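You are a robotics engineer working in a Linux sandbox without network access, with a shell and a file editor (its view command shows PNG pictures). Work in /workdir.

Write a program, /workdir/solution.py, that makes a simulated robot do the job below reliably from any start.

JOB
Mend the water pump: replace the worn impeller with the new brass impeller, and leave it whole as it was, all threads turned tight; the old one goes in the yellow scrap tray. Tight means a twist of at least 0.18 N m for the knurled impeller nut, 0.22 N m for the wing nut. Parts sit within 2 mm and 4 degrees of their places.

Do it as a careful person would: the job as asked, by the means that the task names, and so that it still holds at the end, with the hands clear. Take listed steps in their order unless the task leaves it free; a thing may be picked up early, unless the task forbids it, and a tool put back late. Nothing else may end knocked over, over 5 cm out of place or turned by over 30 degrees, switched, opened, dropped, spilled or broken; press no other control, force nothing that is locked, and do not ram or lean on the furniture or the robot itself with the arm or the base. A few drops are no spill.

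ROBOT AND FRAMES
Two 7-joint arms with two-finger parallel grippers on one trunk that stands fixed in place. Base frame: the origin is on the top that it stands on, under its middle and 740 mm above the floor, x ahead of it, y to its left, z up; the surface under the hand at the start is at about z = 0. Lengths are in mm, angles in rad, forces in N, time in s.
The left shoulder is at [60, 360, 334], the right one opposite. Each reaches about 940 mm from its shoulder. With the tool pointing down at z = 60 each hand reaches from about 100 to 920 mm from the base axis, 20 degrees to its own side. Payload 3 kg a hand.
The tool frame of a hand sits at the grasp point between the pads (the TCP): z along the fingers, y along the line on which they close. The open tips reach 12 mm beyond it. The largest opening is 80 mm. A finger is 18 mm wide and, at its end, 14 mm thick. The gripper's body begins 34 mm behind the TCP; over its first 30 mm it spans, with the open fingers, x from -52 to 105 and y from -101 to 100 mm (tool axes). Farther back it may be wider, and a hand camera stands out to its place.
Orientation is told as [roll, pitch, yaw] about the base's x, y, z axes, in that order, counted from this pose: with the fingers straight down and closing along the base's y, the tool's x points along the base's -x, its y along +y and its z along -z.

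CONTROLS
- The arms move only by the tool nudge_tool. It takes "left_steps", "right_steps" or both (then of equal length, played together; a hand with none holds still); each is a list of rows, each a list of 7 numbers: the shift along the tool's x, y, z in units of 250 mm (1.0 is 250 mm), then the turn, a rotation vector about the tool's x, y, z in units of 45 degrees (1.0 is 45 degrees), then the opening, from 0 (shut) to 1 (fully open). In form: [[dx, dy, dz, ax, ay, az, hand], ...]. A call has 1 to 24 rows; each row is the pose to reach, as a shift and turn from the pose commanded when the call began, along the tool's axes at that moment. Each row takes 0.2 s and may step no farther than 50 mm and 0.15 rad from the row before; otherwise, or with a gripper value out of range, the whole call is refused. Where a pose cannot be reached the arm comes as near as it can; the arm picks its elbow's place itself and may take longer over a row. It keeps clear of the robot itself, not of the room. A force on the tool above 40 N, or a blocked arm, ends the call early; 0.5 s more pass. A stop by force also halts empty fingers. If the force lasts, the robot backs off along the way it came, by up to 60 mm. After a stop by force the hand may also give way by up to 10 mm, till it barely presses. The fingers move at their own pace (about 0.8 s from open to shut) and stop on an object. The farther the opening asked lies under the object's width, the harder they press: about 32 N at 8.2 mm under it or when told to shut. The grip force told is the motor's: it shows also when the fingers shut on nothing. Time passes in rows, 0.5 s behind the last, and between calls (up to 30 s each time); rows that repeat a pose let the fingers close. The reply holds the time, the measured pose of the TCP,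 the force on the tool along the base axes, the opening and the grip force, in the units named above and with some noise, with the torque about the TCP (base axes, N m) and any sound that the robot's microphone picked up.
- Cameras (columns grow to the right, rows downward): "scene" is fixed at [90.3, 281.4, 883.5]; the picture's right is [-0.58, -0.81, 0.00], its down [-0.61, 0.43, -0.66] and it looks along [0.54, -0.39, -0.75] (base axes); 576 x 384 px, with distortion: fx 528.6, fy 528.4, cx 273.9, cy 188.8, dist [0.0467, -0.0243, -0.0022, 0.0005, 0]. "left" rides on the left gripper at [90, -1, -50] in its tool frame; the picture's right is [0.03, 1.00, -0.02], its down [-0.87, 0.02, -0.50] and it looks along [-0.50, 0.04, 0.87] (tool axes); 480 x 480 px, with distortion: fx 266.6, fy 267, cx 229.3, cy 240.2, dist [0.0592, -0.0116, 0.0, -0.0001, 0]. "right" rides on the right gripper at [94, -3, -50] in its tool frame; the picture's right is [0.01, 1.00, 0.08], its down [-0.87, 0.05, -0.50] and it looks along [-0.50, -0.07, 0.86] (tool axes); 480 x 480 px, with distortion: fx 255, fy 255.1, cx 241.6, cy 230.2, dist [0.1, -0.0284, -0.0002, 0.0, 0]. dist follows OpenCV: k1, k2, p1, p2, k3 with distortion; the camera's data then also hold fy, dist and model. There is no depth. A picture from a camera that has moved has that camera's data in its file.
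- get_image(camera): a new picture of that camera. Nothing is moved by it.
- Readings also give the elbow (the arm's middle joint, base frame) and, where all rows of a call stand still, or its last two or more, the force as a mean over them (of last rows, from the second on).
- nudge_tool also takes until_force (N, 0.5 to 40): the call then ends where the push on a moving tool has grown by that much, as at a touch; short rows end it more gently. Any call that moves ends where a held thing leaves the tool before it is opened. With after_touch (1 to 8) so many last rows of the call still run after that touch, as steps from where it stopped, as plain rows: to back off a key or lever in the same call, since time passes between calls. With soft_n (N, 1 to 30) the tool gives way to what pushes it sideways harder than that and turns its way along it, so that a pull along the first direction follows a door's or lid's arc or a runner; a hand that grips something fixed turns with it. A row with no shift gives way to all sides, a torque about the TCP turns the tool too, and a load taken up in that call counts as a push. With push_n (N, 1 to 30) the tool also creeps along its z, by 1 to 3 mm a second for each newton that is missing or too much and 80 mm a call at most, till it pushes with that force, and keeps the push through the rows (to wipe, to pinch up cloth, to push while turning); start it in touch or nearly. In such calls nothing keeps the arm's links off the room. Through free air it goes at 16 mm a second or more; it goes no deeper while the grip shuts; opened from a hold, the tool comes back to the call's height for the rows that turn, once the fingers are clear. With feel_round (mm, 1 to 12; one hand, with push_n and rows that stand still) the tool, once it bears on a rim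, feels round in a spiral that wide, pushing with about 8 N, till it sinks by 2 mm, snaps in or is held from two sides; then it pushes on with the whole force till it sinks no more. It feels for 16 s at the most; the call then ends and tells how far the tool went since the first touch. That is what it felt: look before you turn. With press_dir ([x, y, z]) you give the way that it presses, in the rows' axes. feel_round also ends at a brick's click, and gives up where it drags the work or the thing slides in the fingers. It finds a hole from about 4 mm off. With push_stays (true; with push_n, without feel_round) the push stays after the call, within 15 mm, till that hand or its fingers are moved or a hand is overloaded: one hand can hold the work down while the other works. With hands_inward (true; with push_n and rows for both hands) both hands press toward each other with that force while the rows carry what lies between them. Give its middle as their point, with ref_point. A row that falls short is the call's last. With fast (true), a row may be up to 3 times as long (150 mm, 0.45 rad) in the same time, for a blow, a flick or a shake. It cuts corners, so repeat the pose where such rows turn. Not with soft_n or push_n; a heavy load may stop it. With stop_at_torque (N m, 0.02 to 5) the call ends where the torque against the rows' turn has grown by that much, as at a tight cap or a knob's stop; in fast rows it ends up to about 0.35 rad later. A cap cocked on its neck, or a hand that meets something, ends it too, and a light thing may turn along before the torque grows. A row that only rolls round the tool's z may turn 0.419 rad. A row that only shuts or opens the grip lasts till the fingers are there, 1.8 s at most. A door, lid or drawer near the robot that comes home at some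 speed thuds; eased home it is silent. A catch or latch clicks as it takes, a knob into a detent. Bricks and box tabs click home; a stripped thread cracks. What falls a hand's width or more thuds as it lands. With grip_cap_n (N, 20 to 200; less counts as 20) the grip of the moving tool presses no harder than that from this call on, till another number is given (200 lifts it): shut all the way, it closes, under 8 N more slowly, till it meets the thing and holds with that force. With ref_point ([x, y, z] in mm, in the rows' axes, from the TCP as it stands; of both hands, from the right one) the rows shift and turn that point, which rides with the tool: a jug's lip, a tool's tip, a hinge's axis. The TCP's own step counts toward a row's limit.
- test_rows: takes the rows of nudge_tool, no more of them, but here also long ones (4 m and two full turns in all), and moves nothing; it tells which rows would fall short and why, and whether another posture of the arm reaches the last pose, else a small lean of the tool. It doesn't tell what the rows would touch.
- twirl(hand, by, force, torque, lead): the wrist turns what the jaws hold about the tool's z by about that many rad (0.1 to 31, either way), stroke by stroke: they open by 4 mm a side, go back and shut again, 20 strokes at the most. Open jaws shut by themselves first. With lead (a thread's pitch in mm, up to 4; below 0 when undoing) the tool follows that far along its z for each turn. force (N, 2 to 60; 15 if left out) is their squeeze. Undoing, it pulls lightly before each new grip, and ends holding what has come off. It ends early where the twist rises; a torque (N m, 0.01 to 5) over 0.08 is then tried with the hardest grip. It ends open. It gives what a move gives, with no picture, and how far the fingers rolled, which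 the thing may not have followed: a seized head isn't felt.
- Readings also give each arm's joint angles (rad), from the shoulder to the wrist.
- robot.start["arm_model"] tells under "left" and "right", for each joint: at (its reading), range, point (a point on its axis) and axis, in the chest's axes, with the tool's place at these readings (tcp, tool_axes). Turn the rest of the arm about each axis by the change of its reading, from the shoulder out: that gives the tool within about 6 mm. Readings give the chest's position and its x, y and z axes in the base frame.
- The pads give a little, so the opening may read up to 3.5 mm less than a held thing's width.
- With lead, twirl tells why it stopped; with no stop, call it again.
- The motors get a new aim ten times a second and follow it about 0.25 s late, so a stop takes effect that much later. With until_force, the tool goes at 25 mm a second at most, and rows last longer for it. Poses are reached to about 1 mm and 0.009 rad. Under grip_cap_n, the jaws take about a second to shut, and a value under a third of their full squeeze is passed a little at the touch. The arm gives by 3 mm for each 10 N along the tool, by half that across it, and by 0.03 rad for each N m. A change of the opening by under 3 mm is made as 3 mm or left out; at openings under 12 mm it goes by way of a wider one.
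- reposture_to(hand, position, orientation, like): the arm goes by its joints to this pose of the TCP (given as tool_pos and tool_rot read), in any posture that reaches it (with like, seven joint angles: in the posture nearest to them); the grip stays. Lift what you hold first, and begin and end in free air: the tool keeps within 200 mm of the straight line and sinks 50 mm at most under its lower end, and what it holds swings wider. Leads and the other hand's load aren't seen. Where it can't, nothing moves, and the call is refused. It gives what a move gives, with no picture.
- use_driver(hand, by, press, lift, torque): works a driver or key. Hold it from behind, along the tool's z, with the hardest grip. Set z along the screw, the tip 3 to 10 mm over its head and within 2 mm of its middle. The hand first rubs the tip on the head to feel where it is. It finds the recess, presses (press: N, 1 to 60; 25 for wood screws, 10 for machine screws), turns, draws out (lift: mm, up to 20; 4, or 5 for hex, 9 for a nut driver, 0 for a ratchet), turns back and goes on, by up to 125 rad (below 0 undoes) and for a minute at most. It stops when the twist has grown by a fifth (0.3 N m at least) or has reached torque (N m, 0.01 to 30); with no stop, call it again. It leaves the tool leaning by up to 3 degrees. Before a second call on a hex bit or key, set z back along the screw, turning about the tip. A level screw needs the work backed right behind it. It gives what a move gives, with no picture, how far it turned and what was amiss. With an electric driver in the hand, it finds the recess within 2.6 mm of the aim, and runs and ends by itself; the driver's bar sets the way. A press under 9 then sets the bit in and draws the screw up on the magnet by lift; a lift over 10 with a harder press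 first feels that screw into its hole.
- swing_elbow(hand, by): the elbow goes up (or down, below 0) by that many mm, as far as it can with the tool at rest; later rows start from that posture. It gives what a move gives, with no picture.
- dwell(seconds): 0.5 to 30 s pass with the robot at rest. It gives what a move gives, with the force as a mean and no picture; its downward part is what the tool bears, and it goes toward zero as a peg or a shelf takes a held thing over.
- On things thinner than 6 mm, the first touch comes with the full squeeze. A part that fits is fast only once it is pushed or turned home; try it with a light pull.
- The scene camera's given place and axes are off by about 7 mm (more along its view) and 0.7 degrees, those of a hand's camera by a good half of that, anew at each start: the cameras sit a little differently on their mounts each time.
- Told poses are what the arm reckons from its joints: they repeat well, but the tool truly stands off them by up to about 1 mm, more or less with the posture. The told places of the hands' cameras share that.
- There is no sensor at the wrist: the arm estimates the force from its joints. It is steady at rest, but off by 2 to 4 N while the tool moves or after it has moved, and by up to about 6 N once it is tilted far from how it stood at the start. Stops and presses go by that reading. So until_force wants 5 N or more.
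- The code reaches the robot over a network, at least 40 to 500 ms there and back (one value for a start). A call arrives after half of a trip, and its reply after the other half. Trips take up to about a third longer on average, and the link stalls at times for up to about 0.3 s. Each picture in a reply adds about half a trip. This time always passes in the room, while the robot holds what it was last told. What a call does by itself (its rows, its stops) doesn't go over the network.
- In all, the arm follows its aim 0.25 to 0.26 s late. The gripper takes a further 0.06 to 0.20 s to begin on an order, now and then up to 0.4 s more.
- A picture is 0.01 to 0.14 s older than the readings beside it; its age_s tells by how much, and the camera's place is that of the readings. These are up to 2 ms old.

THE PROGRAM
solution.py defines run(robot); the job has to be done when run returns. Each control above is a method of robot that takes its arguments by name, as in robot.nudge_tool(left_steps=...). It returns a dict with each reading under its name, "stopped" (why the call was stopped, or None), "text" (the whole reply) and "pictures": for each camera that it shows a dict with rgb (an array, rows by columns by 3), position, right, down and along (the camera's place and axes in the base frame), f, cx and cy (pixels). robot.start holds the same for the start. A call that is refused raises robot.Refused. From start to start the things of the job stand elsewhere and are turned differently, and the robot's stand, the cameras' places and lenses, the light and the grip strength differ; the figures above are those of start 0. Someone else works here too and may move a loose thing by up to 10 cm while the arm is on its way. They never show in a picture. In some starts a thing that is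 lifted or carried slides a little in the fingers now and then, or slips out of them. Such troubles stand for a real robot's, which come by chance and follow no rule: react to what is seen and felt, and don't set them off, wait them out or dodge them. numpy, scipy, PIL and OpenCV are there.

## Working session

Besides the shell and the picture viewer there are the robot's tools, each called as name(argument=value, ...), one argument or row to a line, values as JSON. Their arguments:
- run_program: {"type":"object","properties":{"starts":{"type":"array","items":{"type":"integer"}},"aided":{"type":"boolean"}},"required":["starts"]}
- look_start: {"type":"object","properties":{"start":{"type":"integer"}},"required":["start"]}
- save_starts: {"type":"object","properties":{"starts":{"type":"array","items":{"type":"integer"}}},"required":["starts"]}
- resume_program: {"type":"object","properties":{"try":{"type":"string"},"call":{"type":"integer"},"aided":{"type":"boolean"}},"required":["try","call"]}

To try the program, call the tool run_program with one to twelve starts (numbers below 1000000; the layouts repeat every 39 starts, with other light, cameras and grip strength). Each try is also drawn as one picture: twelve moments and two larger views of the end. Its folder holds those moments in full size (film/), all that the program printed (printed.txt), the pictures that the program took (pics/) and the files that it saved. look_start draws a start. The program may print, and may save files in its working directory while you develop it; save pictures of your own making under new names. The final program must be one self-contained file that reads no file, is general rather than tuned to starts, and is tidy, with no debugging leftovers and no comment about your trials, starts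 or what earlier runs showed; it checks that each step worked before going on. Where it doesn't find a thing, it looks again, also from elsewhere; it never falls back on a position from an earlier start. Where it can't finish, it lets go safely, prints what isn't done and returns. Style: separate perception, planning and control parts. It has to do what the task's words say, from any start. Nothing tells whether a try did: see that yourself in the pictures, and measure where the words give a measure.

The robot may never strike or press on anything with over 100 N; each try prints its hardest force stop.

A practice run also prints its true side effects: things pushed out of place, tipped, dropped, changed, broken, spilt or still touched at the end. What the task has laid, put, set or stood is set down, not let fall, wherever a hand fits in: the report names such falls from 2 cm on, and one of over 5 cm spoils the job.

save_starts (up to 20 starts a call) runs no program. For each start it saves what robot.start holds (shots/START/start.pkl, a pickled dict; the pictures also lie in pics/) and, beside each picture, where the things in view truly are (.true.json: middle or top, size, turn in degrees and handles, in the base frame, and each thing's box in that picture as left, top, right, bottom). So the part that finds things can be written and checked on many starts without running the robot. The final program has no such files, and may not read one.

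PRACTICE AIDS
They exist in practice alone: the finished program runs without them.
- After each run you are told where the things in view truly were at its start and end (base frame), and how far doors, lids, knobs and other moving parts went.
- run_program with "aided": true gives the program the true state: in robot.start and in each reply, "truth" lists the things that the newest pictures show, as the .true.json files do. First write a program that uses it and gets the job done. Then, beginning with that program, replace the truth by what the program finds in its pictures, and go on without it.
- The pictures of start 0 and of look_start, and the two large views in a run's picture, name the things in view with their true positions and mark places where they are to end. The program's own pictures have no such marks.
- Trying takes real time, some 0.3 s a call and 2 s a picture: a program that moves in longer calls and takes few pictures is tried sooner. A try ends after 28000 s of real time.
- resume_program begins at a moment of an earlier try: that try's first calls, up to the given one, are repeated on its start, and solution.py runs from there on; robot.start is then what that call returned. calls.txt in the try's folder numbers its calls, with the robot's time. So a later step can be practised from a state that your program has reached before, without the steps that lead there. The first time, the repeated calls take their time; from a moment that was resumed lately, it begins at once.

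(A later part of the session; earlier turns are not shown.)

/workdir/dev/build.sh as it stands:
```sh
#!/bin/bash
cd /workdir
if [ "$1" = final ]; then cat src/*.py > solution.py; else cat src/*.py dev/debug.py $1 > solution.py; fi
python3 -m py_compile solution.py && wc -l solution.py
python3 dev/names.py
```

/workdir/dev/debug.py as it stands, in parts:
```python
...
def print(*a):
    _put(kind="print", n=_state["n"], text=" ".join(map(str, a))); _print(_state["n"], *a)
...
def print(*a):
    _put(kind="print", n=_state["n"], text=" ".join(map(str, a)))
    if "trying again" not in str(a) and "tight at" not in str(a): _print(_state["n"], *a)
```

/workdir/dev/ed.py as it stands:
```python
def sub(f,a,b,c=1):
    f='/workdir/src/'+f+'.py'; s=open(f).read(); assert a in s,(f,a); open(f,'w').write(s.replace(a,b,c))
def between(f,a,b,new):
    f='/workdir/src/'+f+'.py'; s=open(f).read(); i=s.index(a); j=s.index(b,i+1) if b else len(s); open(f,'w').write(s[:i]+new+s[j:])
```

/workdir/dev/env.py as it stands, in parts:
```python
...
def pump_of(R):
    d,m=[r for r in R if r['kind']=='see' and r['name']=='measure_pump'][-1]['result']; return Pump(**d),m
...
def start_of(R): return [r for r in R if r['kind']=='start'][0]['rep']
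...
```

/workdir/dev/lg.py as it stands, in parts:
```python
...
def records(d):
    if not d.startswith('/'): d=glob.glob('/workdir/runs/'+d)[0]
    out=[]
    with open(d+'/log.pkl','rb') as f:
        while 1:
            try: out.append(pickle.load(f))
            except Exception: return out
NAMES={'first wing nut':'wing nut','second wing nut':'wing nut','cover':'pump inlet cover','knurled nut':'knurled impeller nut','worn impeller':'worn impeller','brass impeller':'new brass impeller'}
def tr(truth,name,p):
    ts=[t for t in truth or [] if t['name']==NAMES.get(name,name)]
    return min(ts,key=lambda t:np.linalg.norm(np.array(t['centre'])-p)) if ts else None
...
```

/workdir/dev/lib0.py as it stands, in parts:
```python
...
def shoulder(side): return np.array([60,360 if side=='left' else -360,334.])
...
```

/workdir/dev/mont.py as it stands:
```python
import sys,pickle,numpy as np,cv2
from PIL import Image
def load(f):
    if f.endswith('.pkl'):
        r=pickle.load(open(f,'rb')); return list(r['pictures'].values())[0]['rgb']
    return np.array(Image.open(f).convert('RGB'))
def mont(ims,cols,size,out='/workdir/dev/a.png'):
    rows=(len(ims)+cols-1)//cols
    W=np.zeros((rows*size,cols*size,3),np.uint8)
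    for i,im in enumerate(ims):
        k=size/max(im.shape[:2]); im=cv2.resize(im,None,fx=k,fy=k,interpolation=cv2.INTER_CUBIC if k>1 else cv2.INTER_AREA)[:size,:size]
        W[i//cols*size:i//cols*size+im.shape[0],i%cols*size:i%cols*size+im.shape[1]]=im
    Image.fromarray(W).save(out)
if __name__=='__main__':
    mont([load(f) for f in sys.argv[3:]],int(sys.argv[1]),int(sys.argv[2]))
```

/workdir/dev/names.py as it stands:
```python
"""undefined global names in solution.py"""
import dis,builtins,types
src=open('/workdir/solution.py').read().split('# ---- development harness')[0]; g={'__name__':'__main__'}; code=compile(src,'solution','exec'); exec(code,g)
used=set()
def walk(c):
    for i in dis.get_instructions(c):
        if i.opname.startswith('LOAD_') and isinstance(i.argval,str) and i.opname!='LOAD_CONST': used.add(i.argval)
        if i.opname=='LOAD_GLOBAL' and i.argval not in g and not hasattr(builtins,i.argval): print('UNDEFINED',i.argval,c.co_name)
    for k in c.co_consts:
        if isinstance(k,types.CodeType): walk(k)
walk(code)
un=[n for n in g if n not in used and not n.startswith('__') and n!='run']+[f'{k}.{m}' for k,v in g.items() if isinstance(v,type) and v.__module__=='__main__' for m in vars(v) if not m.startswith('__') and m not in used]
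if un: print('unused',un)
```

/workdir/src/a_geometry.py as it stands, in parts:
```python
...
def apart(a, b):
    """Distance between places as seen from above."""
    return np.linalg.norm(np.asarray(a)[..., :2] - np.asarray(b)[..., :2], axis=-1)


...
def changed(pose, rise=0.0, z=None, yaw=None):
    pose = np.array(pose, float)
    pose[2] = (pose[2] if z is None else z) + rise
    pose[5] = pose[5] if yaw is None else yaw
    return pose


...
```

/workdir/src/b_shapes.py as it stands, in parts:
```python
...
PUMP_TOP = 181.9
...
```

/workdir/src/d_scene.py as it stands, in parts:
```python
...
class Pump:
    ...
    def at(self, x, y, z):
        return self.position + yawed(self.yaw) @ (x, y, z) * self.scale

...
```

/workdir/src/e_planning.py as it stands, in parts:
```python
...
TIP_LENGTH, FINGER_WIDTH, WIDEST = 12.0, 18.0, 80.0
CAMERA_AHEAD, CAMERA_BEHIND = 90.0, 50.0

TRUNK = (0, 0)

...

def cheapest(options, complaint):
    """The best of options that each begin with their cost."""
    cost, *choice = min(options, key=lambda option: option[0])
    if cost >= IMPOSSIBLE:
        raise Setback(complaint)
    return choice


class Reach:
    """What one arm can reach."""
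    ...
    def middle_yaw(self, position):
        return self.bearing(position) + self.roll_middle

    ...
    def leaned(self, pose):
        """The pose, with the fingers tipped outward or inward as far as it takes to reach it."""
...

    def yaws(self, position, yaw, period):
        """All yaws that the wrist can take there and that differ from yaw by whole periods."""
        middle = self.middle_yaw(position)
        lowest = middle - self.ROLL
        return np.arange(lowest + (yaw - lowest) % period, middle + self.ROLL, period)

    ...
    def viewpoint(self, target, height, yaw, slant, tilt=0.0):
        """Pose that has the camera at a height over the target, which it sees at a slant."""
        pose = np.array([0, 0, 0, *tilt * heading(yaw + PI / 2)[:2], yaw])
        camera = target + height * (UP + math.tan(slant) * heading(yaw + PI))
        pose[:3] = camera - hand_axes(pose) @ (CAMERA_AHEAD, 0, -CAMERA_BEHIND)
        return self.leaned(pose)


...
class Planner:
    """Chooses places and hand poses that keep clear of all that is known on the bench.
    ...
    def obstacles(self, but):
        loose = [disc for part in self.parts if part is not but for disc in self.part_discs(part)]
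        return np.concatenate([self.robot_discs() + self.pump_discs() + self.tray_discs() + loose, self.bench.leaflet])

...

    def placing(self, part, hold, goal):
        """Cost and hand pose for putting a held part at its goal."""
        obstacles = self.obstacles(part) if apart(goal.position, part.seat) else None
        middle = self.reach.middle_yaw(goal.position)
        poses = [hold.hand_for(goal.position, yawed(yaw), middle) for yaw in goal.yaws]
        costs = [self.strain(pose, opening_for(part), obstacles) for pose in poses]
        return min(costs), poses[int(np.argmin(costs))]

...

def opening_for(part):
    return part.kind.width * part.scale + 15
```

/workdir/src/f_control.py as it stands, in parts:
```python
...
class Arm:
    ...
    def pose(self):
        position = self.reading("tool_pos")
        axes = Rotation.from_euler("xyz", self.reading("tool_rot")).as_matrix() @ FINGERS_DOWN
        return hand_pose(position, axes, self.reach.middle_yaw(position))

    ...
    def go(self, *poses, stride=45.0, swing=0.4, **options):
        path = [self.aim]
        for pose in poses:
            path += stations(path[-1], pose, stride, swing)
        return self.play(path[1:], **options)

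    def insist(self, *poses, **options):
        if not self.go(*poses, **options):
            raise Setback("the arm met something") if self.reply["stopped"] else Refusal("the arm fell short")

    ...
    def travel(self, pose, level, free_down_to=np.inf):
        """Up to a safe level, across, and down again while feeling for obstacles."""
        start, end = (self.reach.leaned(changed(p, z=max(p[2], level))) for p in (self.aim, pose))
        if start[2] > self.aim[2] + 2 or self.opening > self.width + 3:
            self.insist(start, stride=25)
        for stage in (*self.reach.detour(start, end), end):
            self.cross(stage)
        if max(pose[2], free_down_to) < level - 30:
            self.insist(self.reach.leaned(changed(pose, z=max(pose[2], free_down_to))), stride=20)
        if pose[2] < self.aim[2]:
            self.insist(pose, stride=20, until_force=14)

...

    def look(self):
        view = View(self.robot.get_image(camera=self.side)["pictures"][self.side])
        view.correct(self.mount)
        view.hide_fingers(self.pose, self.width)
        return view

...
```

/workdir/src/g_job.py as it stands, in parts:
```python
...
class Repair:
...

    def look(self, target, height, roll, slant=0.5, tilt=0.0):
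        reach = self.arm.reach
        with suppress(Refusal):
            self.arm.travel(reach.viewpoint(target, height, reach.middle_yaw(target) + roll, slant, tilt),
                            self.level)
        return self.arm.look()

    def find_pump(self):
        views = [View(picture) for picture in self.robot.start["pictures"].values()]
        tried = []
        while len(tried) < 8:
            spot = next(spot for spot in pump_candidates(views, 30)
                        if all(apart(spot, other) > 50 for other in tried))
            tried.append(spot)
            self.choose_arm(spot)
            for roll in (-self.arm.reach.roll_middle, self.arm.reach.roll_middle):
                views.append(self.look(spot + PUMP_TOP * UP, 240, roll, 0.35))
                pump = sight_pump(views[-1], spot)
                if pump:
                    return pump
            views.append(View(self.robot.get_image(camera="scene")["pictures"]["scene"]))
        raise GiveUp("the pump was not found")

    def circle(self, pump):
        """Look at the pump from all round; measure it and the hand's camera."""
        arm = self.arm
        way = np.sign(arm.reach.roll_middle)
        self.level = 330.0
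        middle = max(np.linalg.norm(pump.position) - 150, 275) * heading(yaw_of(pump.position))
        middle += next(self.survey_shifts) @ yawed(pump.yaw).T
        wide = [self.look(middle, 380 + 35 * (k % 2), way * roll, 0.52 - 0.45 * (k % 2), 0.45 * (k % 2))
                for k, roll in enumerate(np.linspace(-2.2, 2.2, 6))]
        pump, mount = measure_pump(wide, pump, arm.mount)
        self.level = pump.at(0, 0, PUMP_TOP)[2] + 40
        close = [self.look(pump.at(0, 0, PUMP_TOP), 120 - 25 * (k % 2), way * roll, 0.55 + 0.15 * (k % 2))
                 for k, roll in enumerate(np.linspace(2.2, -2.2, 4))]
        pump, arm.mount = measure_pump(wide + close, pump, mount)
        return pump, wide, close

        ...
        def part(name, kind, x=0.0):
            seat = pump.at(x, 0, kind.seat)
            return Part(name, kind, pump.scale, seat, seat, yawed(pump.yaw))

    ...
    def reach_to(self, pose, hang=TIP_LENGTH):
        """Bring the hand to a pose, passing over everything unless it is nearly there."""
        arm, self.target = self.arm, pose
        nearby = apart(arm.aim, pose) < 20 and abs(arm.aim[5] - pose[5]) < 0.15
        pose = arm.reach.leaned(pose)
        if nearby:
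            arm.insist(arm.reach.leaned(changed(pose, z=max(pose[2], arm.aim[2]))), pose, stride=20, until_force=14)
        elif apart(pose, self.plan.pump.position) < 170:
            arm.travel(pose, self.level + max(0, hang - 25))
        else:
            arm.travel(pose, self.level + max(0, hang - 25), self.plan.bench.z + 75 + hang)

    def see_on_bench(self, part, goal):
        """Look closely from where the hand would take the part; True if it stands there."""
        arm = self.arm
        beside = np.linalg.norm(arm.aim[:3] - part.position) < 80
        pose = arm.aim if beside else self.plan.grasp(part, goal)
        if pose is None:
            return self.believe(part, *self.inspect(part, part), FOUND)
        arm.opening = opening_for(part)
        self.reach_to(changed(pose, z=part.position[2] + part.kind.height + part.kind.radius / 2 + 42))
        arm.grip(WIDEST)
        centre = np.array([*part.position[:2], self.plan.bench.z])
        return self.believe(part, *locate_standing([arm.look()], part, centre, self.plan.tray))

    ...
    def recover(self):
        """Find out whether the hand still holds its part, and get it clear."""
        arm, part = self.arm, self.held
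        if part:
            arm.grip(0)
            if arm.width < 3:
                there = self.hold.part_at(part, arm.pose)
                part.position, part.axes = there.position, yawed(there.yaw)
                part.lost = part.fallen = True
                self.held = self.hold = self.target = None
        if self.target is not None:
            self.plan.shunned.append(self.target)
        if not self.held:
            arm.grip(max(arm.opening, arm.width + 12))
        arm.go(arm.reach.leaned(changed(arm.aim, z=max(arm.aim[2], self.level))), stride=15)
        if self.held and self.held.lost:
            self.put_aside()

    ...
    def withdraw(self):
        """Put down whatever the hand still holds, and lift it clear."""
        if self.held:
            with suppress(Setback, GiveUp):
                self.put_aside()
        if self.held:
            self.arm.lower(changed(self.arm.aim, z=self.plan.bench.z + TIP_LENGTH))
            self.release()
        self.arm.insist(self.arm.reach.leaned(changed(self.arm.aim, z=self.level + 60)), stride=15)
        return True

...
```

View /workdir/dev/a.png

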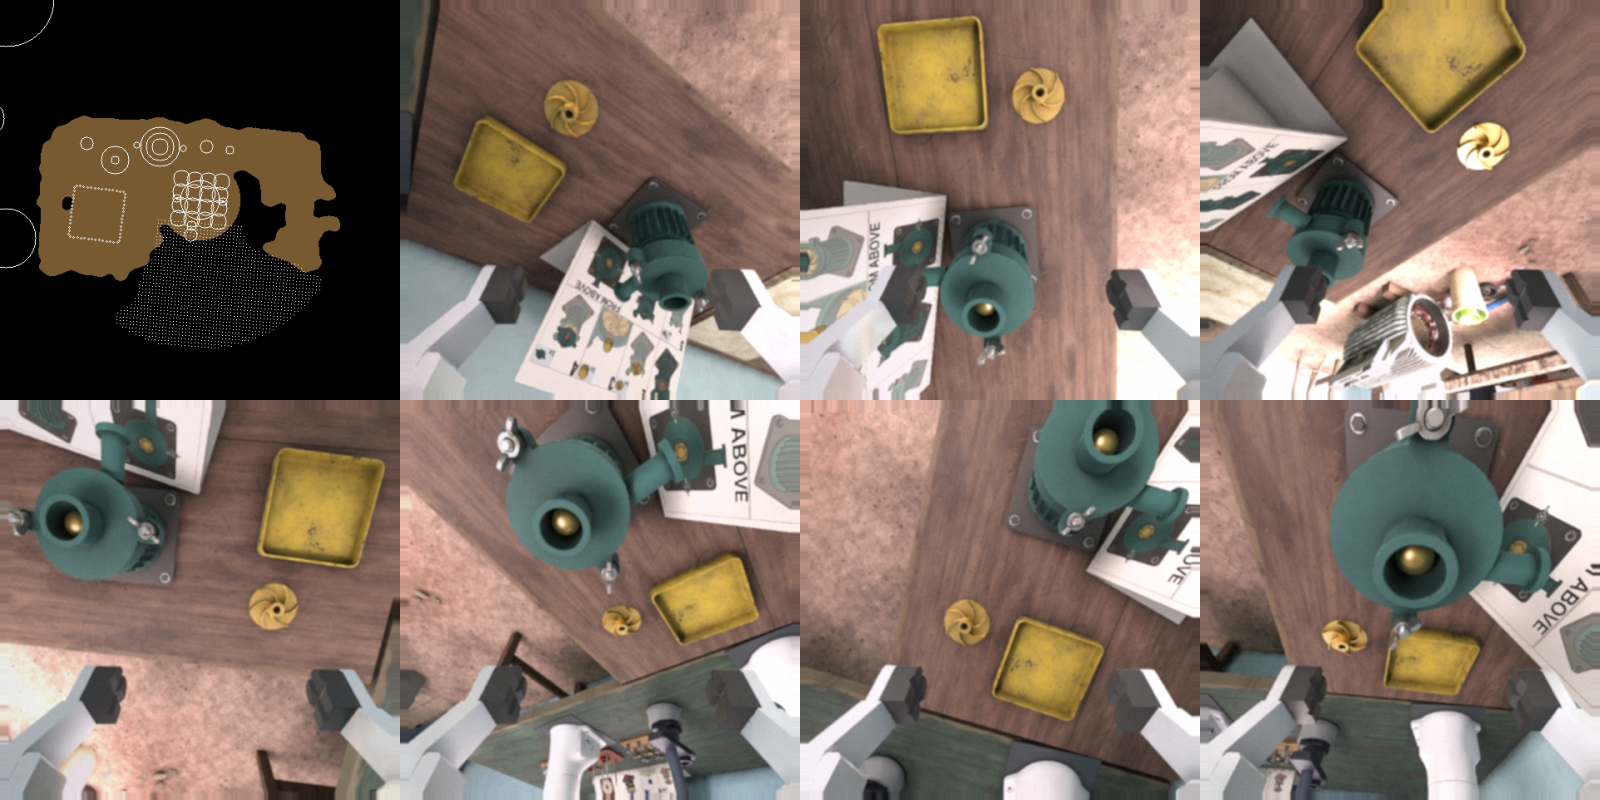

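```bash
cd /workdir/dev; cat slips.py; cat env.py | head -40; cat > slips2.py <<'E'
from env import *
import glob
for d in sorted(sum([glob.glob('/workdir/runs/'+p) for p in sys.argv[1:]],[])):
    R=records(d); C=[r for r in R if r['kind']=='call']
    for i,r in enumerate(C):
        if r['held'] and 'left the tool' in str(r['rep'].get('stopped')):
            s=r['side']; p=np.array(r['rep'][s+'_tool_pos'])
            t=None
            for q in C[i+3:i+12]:
                ts=[t for t in q['rep'].get('truth',[]) if t['name']==NAMES[r['held']]]
                if NAMES[r['held']]=='wing nut':
                    old=[t['centre'] for t in C[i-1]['rep'].get('truth',[]) if t['name']=='wing nut']
                    ts=[t for t in ts if t['centre'] not in old]
                if ts: t=ts[0]
            print(d[-11:],r['n'],r['held'][-9:],r['stack'][1],r['stack'][-1],'z %d'%p[2], t and 'went %d z %d tilt %d'%(apart(t['centre'],p),t['centre'][2],t['tilt']))
E
python3 slips2.py '033*' '038*' '039*' '040*' '042*'
```

```text
from lg import *
for d in sum([sorted(glob.glob('/workdir/runs/'+a)) for a in sys.argv[1:]],[]):
    C=[r for r in records(d) if r['kind']=='call']
    for i,r in enumerate(C):
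        if 'left the tool' in str(r['rep'].get('stopped')) and r['held']:
            s=r['side']; p=np.array(r['rep'][s+'_tool_pos']); t=None
            for q in C[i+2:i+16]:
                if q['name']=='get_image' and not t: t=tr(q['rep'].get('truth'),r['held'],p)
            print(d[-11:],r['n'],r['held'],'/'.join(r['stack'][:6]),p,t and (t['centre'],t['tilt']))
import sys,glob,pickle,time
sys.path.insert(0,'/workdir/dev')
from mont import mont
for f in sorted(glob.glob('/workdir/src/*.py')): exec(compile(open(f).read(),f,'exec'),globals())
np.set_printoptions(suppress=True,precision=2,linewidth=220)
def load(f,mount=None):
    r=pickle.load(open(f,'rb')); v=View(list(r['pictures'].values())[0]); v.truth=r.get('truth'); v.tool=r.get('tool'); v.rec=r
    if v.tool: v.pose=hand_pose(v.tool[0],v.tool[1],0); v.hide_fingers(v.pose,v.tool[2])
    if mount is None: mount=r.get('mount')
    if mount is not None: v.correct(mount)
    return v
def rgb(v): return (np.exp(v.tone)-25).round().clip(0,255).astype(np.uint8)
def draw(v,o,k=500,box=None,col=(255,0,0)):
    px,n,seen=v.edges_of(o)
    im=rgb(v); im[v.valid==0]=im[v.valid==0]*.7
    c=(px.max(0)+px.min(0))/2; h=int(box or (px.max(0)-px.min(0)).max()*.6+5)
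    M=np.array([[k/2/h,0,k/2-c[0]*k/2/h],[0,k/2/h,k/2-c[1]*k/2/h]])
    im=cv2.warpAffine(im,M,(k,k),flags=cv2.INTER_CUBIC)
    for p in px[seen]: cv2.circle(im,tuple(int(round(a)) for a in M@[*p,1]),1,col,-1)
    return im
def TT(v,n,near=None):
    ts=[t for t in v.truth if n in t['name']]
    if not ts: return None
    near=v.tool[0] if near is None else near
    return min(ts,key=lambda t:np.linalg.norm(np.array(t['centre'])-near))
from lg import records,tr,foot
np.set_printoptions(suppress=True,precision=2,linewidth=220)
def view_of(r):
    p=dict(list(r['pics'].values())[0]); p['rgb']=cv2.imdecode(p['png'],1); v=View(p)
    if r['kw']['camera']!='scene': v.correct(r['mount']); v.hide_fingers(r['pose'],r['width'])
    v.rec=r; v.truth=r['rep'].get('truth'); v.pose=r['pose']; v.n=r['n']; return v
def pics(R,word=None): return [r for r in R if r['kind']=='call' and r['name']=='get_image' and (word is None or word in r['stack'])]
def pump_of(R):
    d,m=[r for r in R if r['kind']=='see' and r['name']=='measure_pump'][-1]['result']; return Pump(**d),m
def kind_of(name): return WING_NUT if 'wing' in name else KNURLED_NUT if 'knurled' in name else COVER if 'cover' in name else IMPELLER
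def part_of(d): return Part(d['name'],kind_of(d['name']),d['scale'],d['seat'],d['position'],d['axes'])
def start_of(R): return [r for r in R if r['kind']=='start'][0]['rep']
def survey_views(R):
    pump,m=pump_of(R); V=[]
    for r in pics(R,'survey')[-10:]: r['mount']=m; V.append(view_of(r))Traceback (most recent call last):
  File "/workdir/dev/slips2.py", line 10, in <module>
    ts=[t for t in q['rep'].get('truth',[]) if t['name']==NAMES[r['held']]]
                                                          ^^^^^
NameError: name 'NAMES' is not defined
```

```bash
cd /workdir/dev; sed -i 's/^import glob/from lg import NAMES/' slips2.py; python3 slips2.py '033*' '038*' '039*' '040*' '042*'; tail -n +41 env.py; cat bmap.py | head -30
```

```text
033_start12 197  wing nut park travel z 27 went 0 z 4 tilt 0
033_start13 414  impeller scrap take z 199 went 1 z 144 tilt 0
033_start21 427 urled nut park travel z 232 went 33 z 146 tilt 126
033_start30 492 urled nut fit travel z 107 went 56 z 11 tilt 89
033_start33 460  impeller fit travel z 128 went 18 z 6 tilt 0
033_start33 610 cover fit travel z 123 went 3 z 16 tilt 0
/033_start6 377 urled nut park travel z 81 went 2 z 2 tilt 0
/033_start6 440  impeller scrap travel z 236 went 0 z 146 tilt 0
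038_start14 212 cover park cross z 264 went 53 z 24 tilt 0
038_start14 331 urled nut park cross z 244 went 25 z 9 tilt 180
038_start14 693  wing nut fit swing_to z 244 went 0 z 9 tilt 0
039_start22 589 cover fit travel z 119 went 6 z 16 tilt 0
039_start24 435 urled nut park travel z 47 went 1 z 4 tilt 0
039_start26 267 cover park take z 222 went 0 z 176 tilt 0
040_start26 233  wing nut park travel z 239 went 0 z 179 tilt 0
040_start26 452 urled nut park take z 209 went 0 z 183 tilt 0
040_start27 89  wing nut park travel z 115 went 2 z 0 tilt 0
040_start27 636 cover fit travel z 119 went 4 z 14 tilt 0
040_start31 370  impeller scrap take z 195 went 1 z 145 tilt 0
042_start17 463 urled nut fit travel z 113 went 70 z 8 tilt 89
042_start38 367  impeller scrap travel z 227 went 0 z 142 tilt 0
042_start38 458 urled nut fit travel z 144 went 0 z 8 tilt 0
042_start38 713  wing nut fit travel z 208 went 91 z 6 tilt 90
042_start38 751  wing nut fit travel z 152 went 682 z -735 tilt 123
    return V
def planner_of(R,n=10**9):
    pump,m=pump_of(R); V=survey_views(R); b=Bench(V,pump); tray=find_tray(V[:6],b); P={}
    for r in R:
        if r['kind']=='see' and r['n']<=n and r['name'].startswith('locate') and r['stack'][-1]!='hunt' and r['result'][0]>.25 and 'check_hold' not in r['stack']: P[r['result'][1]['name']]=part_of(r['result'][1])
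    b.add_top(tray.holds(b.places)|(apart(b.places,P['brass impeller'].position)<50))
    return Planner(Reach(start_of(R),V[0].rec['side']),pump,b,tray,list(P.values())),P
def drops(pat='026*'):
    for d in sorted(glob.glob('/workdir/runs/'+pat)):
        R=records(d); P=pics(R,'dropped'); seen=[]
        for k in range(len(P)//4):
            V=[view_of(r) for r in P[4*k:4*k+4]]; name=['first wing nut','second wing nut','knurled nut'][k]
            ts=[t for v in V[::-1] for t in v.truth if t['name']==('wing nut' if k<2 else 'knurled impeller nut') and all(apart(t['centre'],o)>8 for o in seen) and (k or t['centre'][2]<100) and t['centre'][2]>-50]
            if ts: seen.append(ts[0]['centre']); yield d,R,name,V,ts[0]
def inspections(pat):
    for d in sorted(glob.glob('/workdir/runs/'+pat)):
        R=records(d); P=pics(R); pump,m=pump_of(R)
        for r in R:
            if r['kind']=='see' and r['name']=='locate_lying' and r['stack'][-1]=='inspect':
                Q=[q for q in P if q['n']<=r['n']][-3:]; p=part_of(r['result'][1]); t=tr(sum([q['rep']['truth'] for q in Q],[]),p.name,p.middle)
                yield d[-11:].strip('/'),r,Q,pump,p,t
from env import *
R=records(sys.argv[1]); plan,P=planner_of(R,30); pump=plan.pump; b=plan.bench
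V=survey_views(R)
im=np.zeros((*b.top.shape,3),np.uint8); im[b.top]=(120,90,50)
px=lambda p:tuple(((np.array(p[:2])-b.places[0,0,:2])/b.CELL).round().astype(int))
mk=lambda n,k,x=0:Part(n,k,pump.scale,pump.at(x,0,k.seat),pump.at(x,0,k.seat),yawed(pump.yaw))
parts=[mk('w',WING_NUT,-67),mk('w',WING_NUT,67),mk('c',COVER),mk('k',KNURLED_NUT)]; plan.parts=[P['brass impeller']]+parts
for p in parts: p.position=plan.parking(p).position; print(p.name,p.position)
for d in plan.obstacles(None): cv2.circle(im,px(d),int(d[2]/b.CELL),(255,255,255),1)
mont([im[::-1]]+[rgb(v) for v in V[:7]],4,400)
```

```bash
cd /workdir/dev; cat > e1.py <<'E'
from ed import *
sub('e_planning','''    def placing(self, part, hold, goal):''','''    def highest_near(self, start, end, discs, distance):
        """Top of the discs near the hand's way, whether it goes straight or round the shoulder."""
        straight = np.linspace(start[:3], end[:3], 15) - self.reach.shoulder
        stretch = apart(straight, (0, 0))
        curved = straight * (np.linspace(stretch[0], stretch[-1], 15) / stretch)[:, None]
        way = self.reach.shoulder + np.vstack([straight, curved])
        near = apart(way[:, None], discs).min(0) < discs[:, 2] + distance
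        return discs[near, 3].max(initial=self.bench.z)

    def over_leaflet(self, start, end):
        return self.highest_near(start, end, self.bench.leaflet, HAND_RADIUS) - 15

    def may_stay_low(self, part, start, end):
        lean = max(np.linalg.norm(pose[3:5]) for pose in (start, end))
        return self.highest_near(start, end, self.obstacles(part), HAND_RADIUS * (1 + lean)) < self.bench.z + 60

    def placing(self, part, hold, goal):''')
sub('e_planning','''CAMERA_AHEAD, CAMERA_BEHIND = 90.0, 50.0

TRUNK''','''CAMERA_AHEAD, CAMERA_BEHIND = 90.0, 50.0
HAND_RADIUS = 125.0
TRUNK''')
E
python3 e1.py; cat > t1.py <<'E'
from env import *
for d in sorted(glob.glob('/workdir/runs/040*')+glob.glob('/workdir/runs/042*')):
    R=records(d); pump,m=pump_of(R); B=[r for r in R if r['kind']=='bench'][0]
    class b: leaflet=B['standing']; z=pump.position[2]
    C=[r for r in R if r['kind']=='call' and r['name']!='get_image' and r['side']]
    plan=Planner(Reach(start_of(R),C[-1]['side']),pump,b,None,[])
    out=[];n=0
    for r in C:
        if 'cross' in r['stack'] and r['n']>24:
            e=np.array(r['rep'][r['side']+'_tool_pos']); n+=1
            h=plan.over_leaflet(r['pose'],e)-min(e[2],r['pose'][2])
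            if h>0: out.append('%d%s:%d'%(r['n'],'H' if r['held'] else '',h))
    print(d[-11:],n,len(out),' '.join(out[:14]))
E
python3 t1.py
```

```text
/040_start0 152 0 
/040_start2 129 0 
040_start23 137 5 257H:26 480H:26 483H:6 485H:53 772H:27
040_start26 174 0 
040_start27 150 0 
040_start28 132 4 225H:34 239:19 585:50 597H:34
040_start31 138 4 167H:13 400H:43 717H:13 786:43
040_start32 68 5 88H:59 102:59 289H:59 303:60 319H:29
040_start34 151 6 407H:38 421:38 437H:7 485:37 498H:38 847:37
040_start35 129 0 
040_start36 125 0 
040_start37 107 1 323H:19
/042_start1 130 0 
42_start110 131 9 194H:62 208:62 315H:63 329:62 345H:32 406:62 419H:62 594:63 607H:63
042_start17 146 0 
042_start25 152 0 
042_start29 115 0 
042_start32 125 11 161H:60 175:59 179:59 279H:60 293:60 309H:30 379:60 391H:30 392H:60 564:60 576H:61
042_start38 204 28 397H:24 515:55 517:52 519:52 521:54 529:25 533:25 814:52 816:52 818:52 820:55 835:54 837:34 839:34
/042_start5 140 7 385H:43 399:44 415H:43 463:43 475H:44 476H:43 799:44
042_start71 127 10 85H:61 99:61 308H:61 322:61 338H:31 399:61 412H:61 511:61 523H:31 524H:61
/042_start9 133 0 
```

```bash
cd /workdir/dev; cat > e1.py <<'E'
from ed import *
between('e_planning','    def over_leaflet','    def placing','''    def passing_level(self, start, end, load, hang):
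        """Height for going from pose to pose; a load is kept low where nothing tall is near."""
        lean = max(np.linalg.norm(pose[3:5]) for pose in (start, end))
        top = self.highest_near(start, end, self.obstacles(load), HAND_RADIUS * (1 + lean))
        level = top + HEADROOM if load and top < self.bench.z + 60 else working_level(self.pump)
        return max(level + max(0, hang - 25, 60 * lean - 15),
                   self.highest_near(start, end, self.bench.leaflet, HAND_RADIUS) - 15)

''')
sub('e_planning','''HAND_RADIUS = 125.0
''','''HAND_RADIUS, HEADROOM = 125.0, 40.0
''')
sub('e_planning','''

def opening_for(part):
    return part.kind.width * part.scale + 15
''','')
sub('e_planning','''def cheapest(''','''def opening_for(part):
    return part.kind.width * part.scale + 15


def working_level(pump):
    """Height that clears the pump; it is greater near the trunk, where the arm dips as it swerves."""
    return pump.at(0, 0, PUMP_TOP)[2] + HEADROOM + 28 * (apart(pump.position, TRUNK) < 350)


def cheapest(''')
sub('g_job','''        self.level = pump.at(0, 0, PUMP_TOP)[2] + 40
''','''        self.level = working_level(pump)
''')
between('g_job','    def look(self','    def find_pump','''    def look(self, target, height, roll, slant=0.5, tilt=0.0):
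        arm = self.arm
        pose = arm.reach.viewpoint(target, height, arm.reach.middle_yaw(target) + roll, slant, tilt)
        with suppress(Refusal):
            arm.travel(pose, self.plan.passing_level(arm.aim, pose, None, 0) if self.plan else self.level)
        return arm.look()

''')
between('g_job','        arm, self.target = self.arm, pose','    def see_on_bench','''        arm, plan, self.target = self.arm, self.plan, pose
        pose = arm.reach.leaned(pose)
        if apart(arm.aim, pose) < 20 and abs(arm.aim[5] - pose[5]) < 0.15:
            arm.insist(arm.reach.raised(pose, arm.aim[2]), pose, stride=20, until_force=14)
        else:
            free_down_to = plan.bench.z + 75 + hang if apart(pose, plan.pump.position) > 170 else np.inf
            arm.travel(pose, plan.passing_level(arm.aim, pose, self.held, hang), free_down_to)

''')
sub('e_planning','''    def yaws(self''','''    def raised(self, pose, level):
        return self.leaned(changed(pose, z=max(pose[2], level)))

    def yaws(self''')
sub('f_control','''        start, end = (self.reach.leaned(changed(p, z=max(p[2], level))) for p in (self.aim, pose))
''','''        start, end = self.reach.raised(self.aim, level), self.reach.raised(pose, level)
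''')
sub('g_job','arm.go(arm.reach.leaned(changed(arm.aim, z=max(arm.aim[2], self.level))), stride=15)','arm.go(arm.reach.raised(arm.aim, self.level), stride=15)')
sub('g_job','self.arm.reach.leaned(changed(self.arm.aim, z=self.level + 60))','self.arm.reach.raised(self.arm.aim, self.level + 60)')
E
python3 e1.py; ./build.sh; python3 lg.py 042_start25 836 843 | cut -c1-250; python3 lg.py 042_start9 764 772 | cut -c1-250;  python3 lg.py 042_start110 138 160 | grep -v PIC | cut -c1-220
```

```text
1895 solution.py
836 t1548 spin/engage/settle [809.2 -38.3 180.6] -0.026 -0.087 0.691 F[-0.  1.  2.] Mz-0.12 w22.1 g0 nut [809.0, -39.0, 166.0] y40.0 t0 
837 t1552 fit/screw_down/spin [809.4 -38.5 180.1] 0.047 -0.079 -0.120 F[-2. -1.  1.] Mz0.42 w23.3 g15 nut [809.0, -39.0, 166.0] y40.0 t0 stopped in row 16 (right hand): the torque grew by the amount asked
838 t1553 fit/screw_down/tighten [809.6 -38.5 180.2] 0.058 -0.073 -0.156 F[-2. -1.  1.] Mz1.1 w23.7 g21  
839 t1554 tighten/unload_twist/grip [808.8 -38.8 180.1] 0.043 -0.074 -0.192 F[-1.  1.  0.] Mz-0.34 w33.6 g0  
840 t1556 see_on_pump/look/travel [808.9 -38.9 232.5] 0.059 -0.089 -0.194 F[ 0. -0.  0.] Mz-0.17 w33.6 g0  
841 t1556 look/travel/cross [808.8 -38.8 233. ] 0.052 -0.096 -0.129 F[-1.  2.  1.] Mz-0.15 w33.6 g0  
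842 PIC pursue/fit/find/see_on_pump/look/look
843 t1561 travel/cross/swing_to [809.1 -38.8 233.3] -0.096 0.059 2.487 F[-2.  1.  2.] Mz-0.11 w33.6 g0  
764 t1553 fit/screw_down/tighten [ 779.  -107.5  174.4] 0.000 -0.001 1.647 F[-2. -2.  1.] Mz0.7 w22.2 g20  
765 t1554 fit/screw_down/tighten [ 779.  -107.8  174.3] 0.000 -0.004 1.616 F[-4. -2.  2.] Mz-0.11 w21.8 g0  stopped in row 1 (right hand): the held thing left the tool
766 t1555 fit/screw_down/tighten [ 778.9 -107.4  174.4] 0.000 -0.004 1.585 F[-2. -0.  2.] Mz0.37 w21.1 g16  
767 t1557 tighten/unload_twist/grip [ 778.9 -107.4  174.4] 0.000 -0.004 1.567 F[-2. -2.  2.] Mz-0.09 w33.9 g0  
768 t1558 see_on_pump/look/travel [ 779.  -107.6  228.7] 0.000 -0.004 1.567 F[ 0. -0.  1.] Mz-0.12 w33.9 g0  
769 t1560 travel/cross/swing_to [ 779.  -106.8  229.2] -0.002 -0.004 2.430 F[ 1. -1.  2.] Mz-0.18 w33.9 g0  
770 t1561 look/travel/cross [ 779.  -106.9  229.1] 0.000 -0.003 2.426 F[ 1. -0.  1.] Mz-0.19 w33.9 g0  
771 PIC pursue/fit/find/see_on_pump/look/look
772 t1566 travel/cross/swing_to [ 779.3 -106.9  228.7] 0.002 -0.002 -0.173 F[-1.  0.  2.] Mz0.04 w33.9 g0  
138 t297 travel/cross/swing_to [191.1 109.  217. ] 0.002 -0.002 0.314 F[-2.  1. -2.] Mz-0.17 w19.8 g0 nut [192.0, 110.0, 155.0] y-18.0 t0 
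139 t299 spin/engage/travel [191.2 109.1 191.4] 0.002 -0.002 0.316 F[-0.  1.  2.] Mz-0.02 w19.8 g0 nut [192.0, 110.0, 155.0] y-18.0 t0 
140 t300 spin/engage/settle [191.1 109.2 181.1] 0.000 -0.002 0.316 F[ 0. -0. -0.] Mz0.08 w19.8 g0 nut [192.0, 110.0, 155.0] y-18.0 t0 
141 t301 spin/engage/settle [191.1 108.9 177.5] 0.002 -0.002 0.316 F[ 1. -0. -0.] Mz0.09 w19.8 g0 nut [192.0, 110.0, 155.0] y-18.0 t0 
142 t302 spin/engage/settle [191.2 109.1 173. ] 0.001 -0.002 0.307 F[0. 1. 0.] Mz0.04 w19.8 g0 nut [192.0, 110.0, 155.0] y-18.0 t0 
143 t303 park/unscrew/spin [195.9 109.7 177.6] -0.002 -0.004 0.677 F[ 8. -1.  9.] Mz-0.13 w19.5 g0 nut [192.0, 110.0, 155.0] y-23.0 t0 stopped in row 3 (right hand): the torque grew by the amount asked
144 t304 park/unscrew/grip [195.8 109.7 177.8] -0.002 -0.002 0.682 F[0. 1. 1.] Mz-0.04 w31.7 g0  
145 t305 see_on_pump/look/travel [192.9 109.  212.4] -0.005 0.005 0.683 F[-1. -0.  1.] Mz-0.19 w31.7 g0  
146 t306 look/travel/cross [188.4 108.5 212.4] 0.000 0.007 0.794 F[ 0.  1. -2.] Mz-0.09 w31.7 g0  
148 t310 travel/cross/swing_to [191.3 109.1 217.2] 0.004 0.000 -2.897 F[-2. -1. -1.] Mz-0.03 w31.7 g0  
149 t311 look/travel/cross [191.3 109.1 217.2] 0.004 0.000 -2.899 F[-2. -1. -1.] Mz-0.04 w31.7 g0  
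150 SEE see_on_pump on_seat second wing nut 0.59 [191.7 109.4 146.4] rise 5.9 err [-0.3 -0.6  1.4] dyaw -0.5 tilt 0/0
151 t314 travel/cross/swing_to [191.2 108.8 217.1] -0.003 0.000 2.733 F[-0.  0.  0.] Mz-0.15 w31.7 g0  
152 t315 reach_to/travel/cross [191.2 108.9 217.1] -0.003 0.000 2.735 F[0. 0. 0.] Mz-0.16 w31.7 g0  
153 t317 take/reach_to/travel [191.2 109.5 186.1] -0.003 0.000 2.735 F[-2. -0.  0.] Mz-0.05 w31.7 g0  
154 t318 park/take/settle [191.1 109.7 168.9] -0.003 0.000 2.735 F[-1. -1. -0.] Mz0.02 w31.7 g0  
155 t319 park/take/settle [192.1 109.4 164.4] 0.002 0.002 2.730 F[-2. -1. -0.] Mz0.07 w31.7 g0  
156 t320 park/take/settle [191.4 109.5 161.1] 0.002 0.002 2.730 F[-2. -0. -1.] Mz0.06 w31.7 g0  
157 t321 take/seize/grip [191.7 109.6 161.3] 0.002 0.002 2.730 F[-2.  1. -0.] Mz0.06 w15.2 g37  
158 t322 park/take/seize [191.7 109.6 161.3] 0.002 0.002 2.730 F[-2.  0. -0.] Mz0.03 w15.2 g37 HELD [ 0.1 -0.5  6.3] tilt 0 stopped in row 5 (right hand): TOUCH
159 t323 park/take/seize [191.7 109.6 161.3] 0.002 0.002 2.730 F[-2.  0. -0.] Mz0.04 w15.2 g38 HELD [ 0.1 -0.5  6.3] tilt 0 
159 PRINT the second wing nut does not come away; trying again
160 t324 pursue/recover/grip [191.6 109.6 161.2] 0.002 0.002 2.730 F[-2.  0. -0.] Mz0.05 w27.4 g0  
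```

```bash
cd /workdir/dev; cat > tight.py <<'E'
from env import *
for d in sorted(sum([glob.glob('/workdir/runs/'+p) for p in sys.argv[1:]],[])):
    C=[r for r in records(d) if r['kind']=='call' and r['name']!='get_image']; o=''
    for a,r in zip(C,C[1:]):
        s=r['side']; M=lambda r:'%.2f'%r['rep'][s+'_moment'][2]
        if 'tighten' in r['stack'] and not (0 in [x[6] for x in r['kw'][s+'_steps']] or 0 in [x[6] for x in a['kw'].get(s+'_steps',[])]):
            if 'tighten' not in a['stack']: o+=' | ('+M(a)+')'
            o+=(' -> ' if 'unload_twist' in r['stack'] else ' ')+M(r)
    print(d[-11:],o,[r['n'] for r in C if 'crack' in r['rep']['text']])
E
python3 tight.py '039*' '040*' '042*'
```

```text
039_start12  | (0.31) 0.61 0.75 0.82 0.07 0.49 0.77 0.39 0.84 -> -0.02 | (0.19) -0.03 0.05 0.00 -0.05 -0.06 0.68 0.27 0.71 0.84 -> 0.00 []
039_start16  0.08 | (0.42) 0.55 0.63 0.77 0.68 0.72 0.92 -> 0.20 | (0.30) 0.71 0.80 0.75 0.91 -> 0.02 []
039_start19  | (0.09) 0.10 0.15 0.65 0.89 -> 0.07 | (0.03) 0.11 0.77 -> 0.07 []
039_start20  | (0.29) 0.41 0.55 0.16 0.17 0.07 0.10 0.87 -> 0.10 | (0.26) 0.48 -0.11 0.56 0.74 0.83 -> 0.01 []
039_start22  0.03 | (0.09) -0.01 0.43 0.57 0.53 0.78 -> 0.07 | (0.53) 0.69 0.86 -> 0.18 []
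039_start23  []
039_start24  | (0.23) 0.56 0.57 0.74 0.02 0.10 0.12 0.94 -> 0.10 | (0.27) 0.41 0.61 0.61 0.73 0.05 0.08 0.00 0.02 0.42 -> 0.03 | (0.59) 1.05 -> 0.02 []
039_start26  []
039_start27  []
039_start28  []
039_start31  []
039_start32  []
/040_start0  0.15 | (0.57) 0.69 0.75 0.69 0.74 0.86 -> 0.12 | (0.89) 0.78 1.26 -> 0.18 []
/040_start2  | (0.37) 0.69 0.76 0.73 0.87 -> -0.09 | (0.37) 0.71 0.70 0.83 -> 0.10 []
040_start23  | (0.19) 0.84 -> -0.14 | (0.15) 0.39 0.38 0.30 -0.22 0.12 0.60 0.62 0.71 0.81 -> -0.19 []
040_start26  | (-0.26) -0.23 -0.15 0.33 0.64 -> -0.11 | (0.04) 0.26 0.39 0.35 0.45 0.56 0.56 0.74 -> -0.21 []
040_start27  0.00 | (0.25) 0.43 0.60 0.60 0.67 0.57 0.67 0.83 -> 0.06 | (0.12) 0.39 0.46 0.45 0.59 0.37 0.74 0.66 0.72 0.83 -> 0.01 []
040_start28  | (0.47) 0.83 -> 0.19 | (0.52) 0.05 0.27 0.68 0.48 0.68 0.96 -> 0.08 []
040_start31  | (0.46) 0.62 0.69 0.79 0.83 -> 0.11 | (0.04) 0.05 0.10 0.14 0.11 0.02 0.16 0.75 -> 0.04 []
040_start32  []
040_start34  | (0.67) 0.67 0.81 0.88 -> 0.02 | (0.37) 0.58 0.59 0.64 0.88 -> 0.08 []
040_start35  | (0.32) -0.07 0.00 -0.02 -0.11 0.74 0.88 -> -0.14 | (0.37) 0.87 -> -0.03 []
040_start36  | (0.10) 0.17 0.53 0.63 0.64 0.68 0.77 -> -0.03 | (0.32) 0.70 0.97 -> 0.17 []
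040_start37  | (0.80) 0.19 0.63 1.07 -> 0.15 | (0.40) 0.80 0.92 -> 0.19 []
/042_start1  | (0.28) 0.51 0.51 0.53 0.68 0.76 -0.18 0.82 1.16 -> 0.02 | (0.40) -0.13 -0.04 -0.16 -0.13 0.69 0.01 0.87 -> -0.02 []
42_start110  | (0.17) 0.38 0.51 0.60 0.77 0.89 -> 0.08 | (0.71) 0.81 0.84 -> 0.06 []
042_start17  | (0.73) 0.67 0.86 -> 0.02 | (0.26) 0.50 0.62 0.64 0.77 0.74 0.80 0.84 -> -0.07 []
042_start25  | (0.37) 0.01 0.05 -0.11 0.41 -0.19 -0.31 -0.28 -0.25 -0.29 -> -0.28 | (0.07) 0.08 1.00 -> -0.15 | (0.20) 0.39 0.01 -0.01 0.08 0.68 -0.01 -0.04 -0.11 -0.03 -> -0.11 | (0.42) 1.10 -> -0.34 []
042_start29  | (0.35) 0.06 0.42 0.66 0.73 0.98 -> 0.08 | (0.47) 0.62 0.60 0.71 0.89 -> 0.08 []
042_start32  | (0.29) 0.51 0.55 0.62 0.66 -0.01 0.85 -> 0.01 | (0.25) 0.38 0.56 0.54 0.64 0.64 0.68 0.73 0.83 -> -0.10 []
042_start38  []
/042_start5  | (0.78) -0.06 0.86 -> -0.19 | (0.28) 0.38 0.34 0.47 0.64 0.77 0.79 0.76 0.89 -> -0.09 []
042_start71  | (-0.07) 0.01 0.58 -> -0.06 | (0.19) -0.11 0.46 0.52 0.65 0.71 0.77 0.77 0.89 -> -0.06 []
/042_start9  | (0.50) -0.08 -0.13 -0.03 0.92 -> -0.13 | (0.29) 0.61 0.58 0.67 0.67 -0.06 -0.02 0.70 -0.11 0.37 -> -0.09 []
```

```bash
cd /workdir/dev; cat > tight2.py <<'E'
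from env import *
for d in sorted(sum([glob.glob('/workdir/runs/'+p) for p in sys.argv[1:]],[])):
    C=[r for r in records(d) if r['kind']=='call' and r['name']!='get_image']; o=''
    for a,r in zip(C,C[1:]):
        s=r['side']
        def M(r):
            p=np.array(r['rep'][s+'_tool_pos']); t=tr(r['rep'].get('truth'),'wing nut',p)
            return '%.2f[h%.1f n%s w%.1f g%d]'%(r['rep'][s+'_moment'][2],np.degrees(r['rep'][s+'_tool_rot'][2]),t and t['yaw'],r['rep'][s+'_width'],r['rep'][s+'_finger_force'])
        if 'tighten' in r['stack'] and not (0 in [x[6] for x in r['kw'][s+'_steps']] or 0 in [x[6] for x in a['kw'].get(s+'_steps',[])]):
            if 'tighten' not in a['stack']: o+='\n | ('+M(a)+')'
            o+=(' -> ' if 'unload_twist' in r['stack'] else ' ')+M(r)
    print(d[-11:],o)
print([t for t in C[-1]['rep']['truth'] if 'wing' in t['name']][:1])
E
python3 tight2.py '039_start12' '042_start25' '042_start9' '040_start0'; ls ../runs/042_start9; cat ../runs/042_start9/printed.txt | head
```

```text
039_start12 
 | (0.31[h116.6 n157.0 w19.4 g9]) 0.61[h114.3 n157.0 w20.1 g13] 0.75[h111.5 n154.0 w20.4 g13] 0.82[h108.7 n152.0 w20.7 g14] 0.07[h104.6 n144.0 w20.7 g0] 0.49[h102.2 n144.0 w20.1 g14] 0.77[h100.5 n144.0 w20.4 g16] 0.39[h97.0 n137.0 w18.7 g11] 0.84[h94.3 n137.0 w20.1 g16] -> -0.02[h93.2 n137.0 w32.0 g0]
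 | (0.19[h108.2 n149.0 w20.1 g6]) -0.03[h104.9 n140.0 w20.1 g0] 0.05[h101.9 n140.0 w20.1 g0] 0.00[h99.1 n140.0 w20.4 g1] -0.05[h97.2 n133.0 w20.1 g2] -0.06[h93.0 n133.0 w20.7 g0] 0.68[h91.6 n130.0 w17.7 g27] 0.27[h88.0 n130.0 w20.1 g15] 0.71[h86.2 n130.0 w20.7 g17] 0.84[h83.1 n122.0 w18.0 g29] -> 0.00[h81.6 n122.0 w33.0 g0]
/040_start0  0.15[h27.0 n90.0 w32.1 g0]
 | (0.57[h79.6 n119.0 w18.7 g11]) 0.69[h77.0 n118.0 w18.9 g12] 0.75[h74.3 n115.0 w19.1 g13] 0.69[h71.7 n113.0 w19.3 g14] 0.74[h68.7 n111.0 w19.5 g14] 0.86[h66.1 n109.0 w19.9 g15] -> 0.12[h64.8 n108.0 w31.9 g0]
 | (0.89[h80.9 n121.0 w18.7 g27]) 0.78[h77.8 n121.0 w20.8 g18] 1.26[h75.6 n120.0 w20.8 g19] -> 0.18[h73.8 n119.0 w31.7 g0]
042_start25 
 | (0.37[h23.2 n56.0 w15.5 g14]) 0.01[h19.7 n56.0 w22.1 g0] 0.05[h17.1 n56.0 w22.1 g0] -0.11[h14.2 n56.0 w22.1 g0] 0.41[h12.2 n48.0 w16.8 g20] -0.19[h8.3 n48.0 w22.3 g0] -0.31[h5.6 n48.0 w22.3 g0] -0.28[h3.4 n42.0 w22.3 g0] -0.25[h-0.3 n42.0 w22.5 g0] -0.29[h-2.0 n37.0 w21.6 g0] -> -0.28[h-3.2 n37.0 w33.6 g0]
 | (0.07[h-16.3 n22.0 w19.7 g0]) 0.08[h-19.2 n22.0 w22.9 g0] 1.00[h-20.4 n22.0 w20.4 g35] -> -0.15[h-22.4 n22.0 w34.2 g0]
 | (0.20[h19.4 n61.0 w20.8 g5]) 0.39[h17.0 n61.0 w21.8 g10] 0.01[h13.3 n51.0 w21.6 g0] -0.01[h10.2 n51.0 w21.6 g0] 0.08[h7.7 n51.0 w22.5 g3] 0.68[h5.9 n45.0 w18.5 g25] -0.01[h4.8 n45.0 w22.5 g0] -0.04[h2.2 n45.0 w22.5 g0] -0.11[h-0.1 n40.0 w21.6 g0] -0.03[h-3.6 n40.0 w22.3 g2] -> -0.11[h-3.8 n40.0 w34.0 g0]
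 | (0.42[h-6.9 n40.0 w23.3 g14]) 1.10[h-8.9 n39.0 w23.7 g21] -> -0.34[h-11.0 n39.0 w33.6 g0]
/042_start9 
 | (0.50[h142.3 n5.0 w21.1 g10]) -0.08[h138.8 n-1.0 w21.8 g0] -0.13[h136.8 n-5.0 w22.2 g0] -0.03[h133.2 n-5.0 w22.2 g0] 0.92[h131.9 n-6.0 w19.9 g33] -> -0.13[h130.4 n-7.0 w33.5 g0]
 | (0.29[h113.0 n-25.0 w20.7 g9]) 0.61[h110.8 n-26.0 w21.1 g11] 0.58[h108.0 n-28.0 w21.4 g12] 0.67[h105.2 n-31.0 w21.4 g13] 0.67[h102.5 n-33.0 w21.8 g14] -0.06[h99.0 n-41.0 w21.8 g0] -0.02[h96.3 n-41.0 w21.8 g2] 0.70[h94.4 n-41.0 w22.2 g19] -0.11[h92.6 n-46.0 w21.8 g0] 0.37[h90.8 n-46.0 w21.1 g16] -> -0.09[h89.8 n-46.0 w33.9 g0]
[{'name': 'wing nut', 'centre': [779.0, -107.0, 159.0], 'size': [41.0, 17.0, 21.0], 'yaw': -46.0, 'tilt': 0, 'foot_top_z': [148.0, 169.0]}]
calls.txt
film
film.png
log.pkl
pics
printed.txt
solution.py
780 The pump is mended.
```

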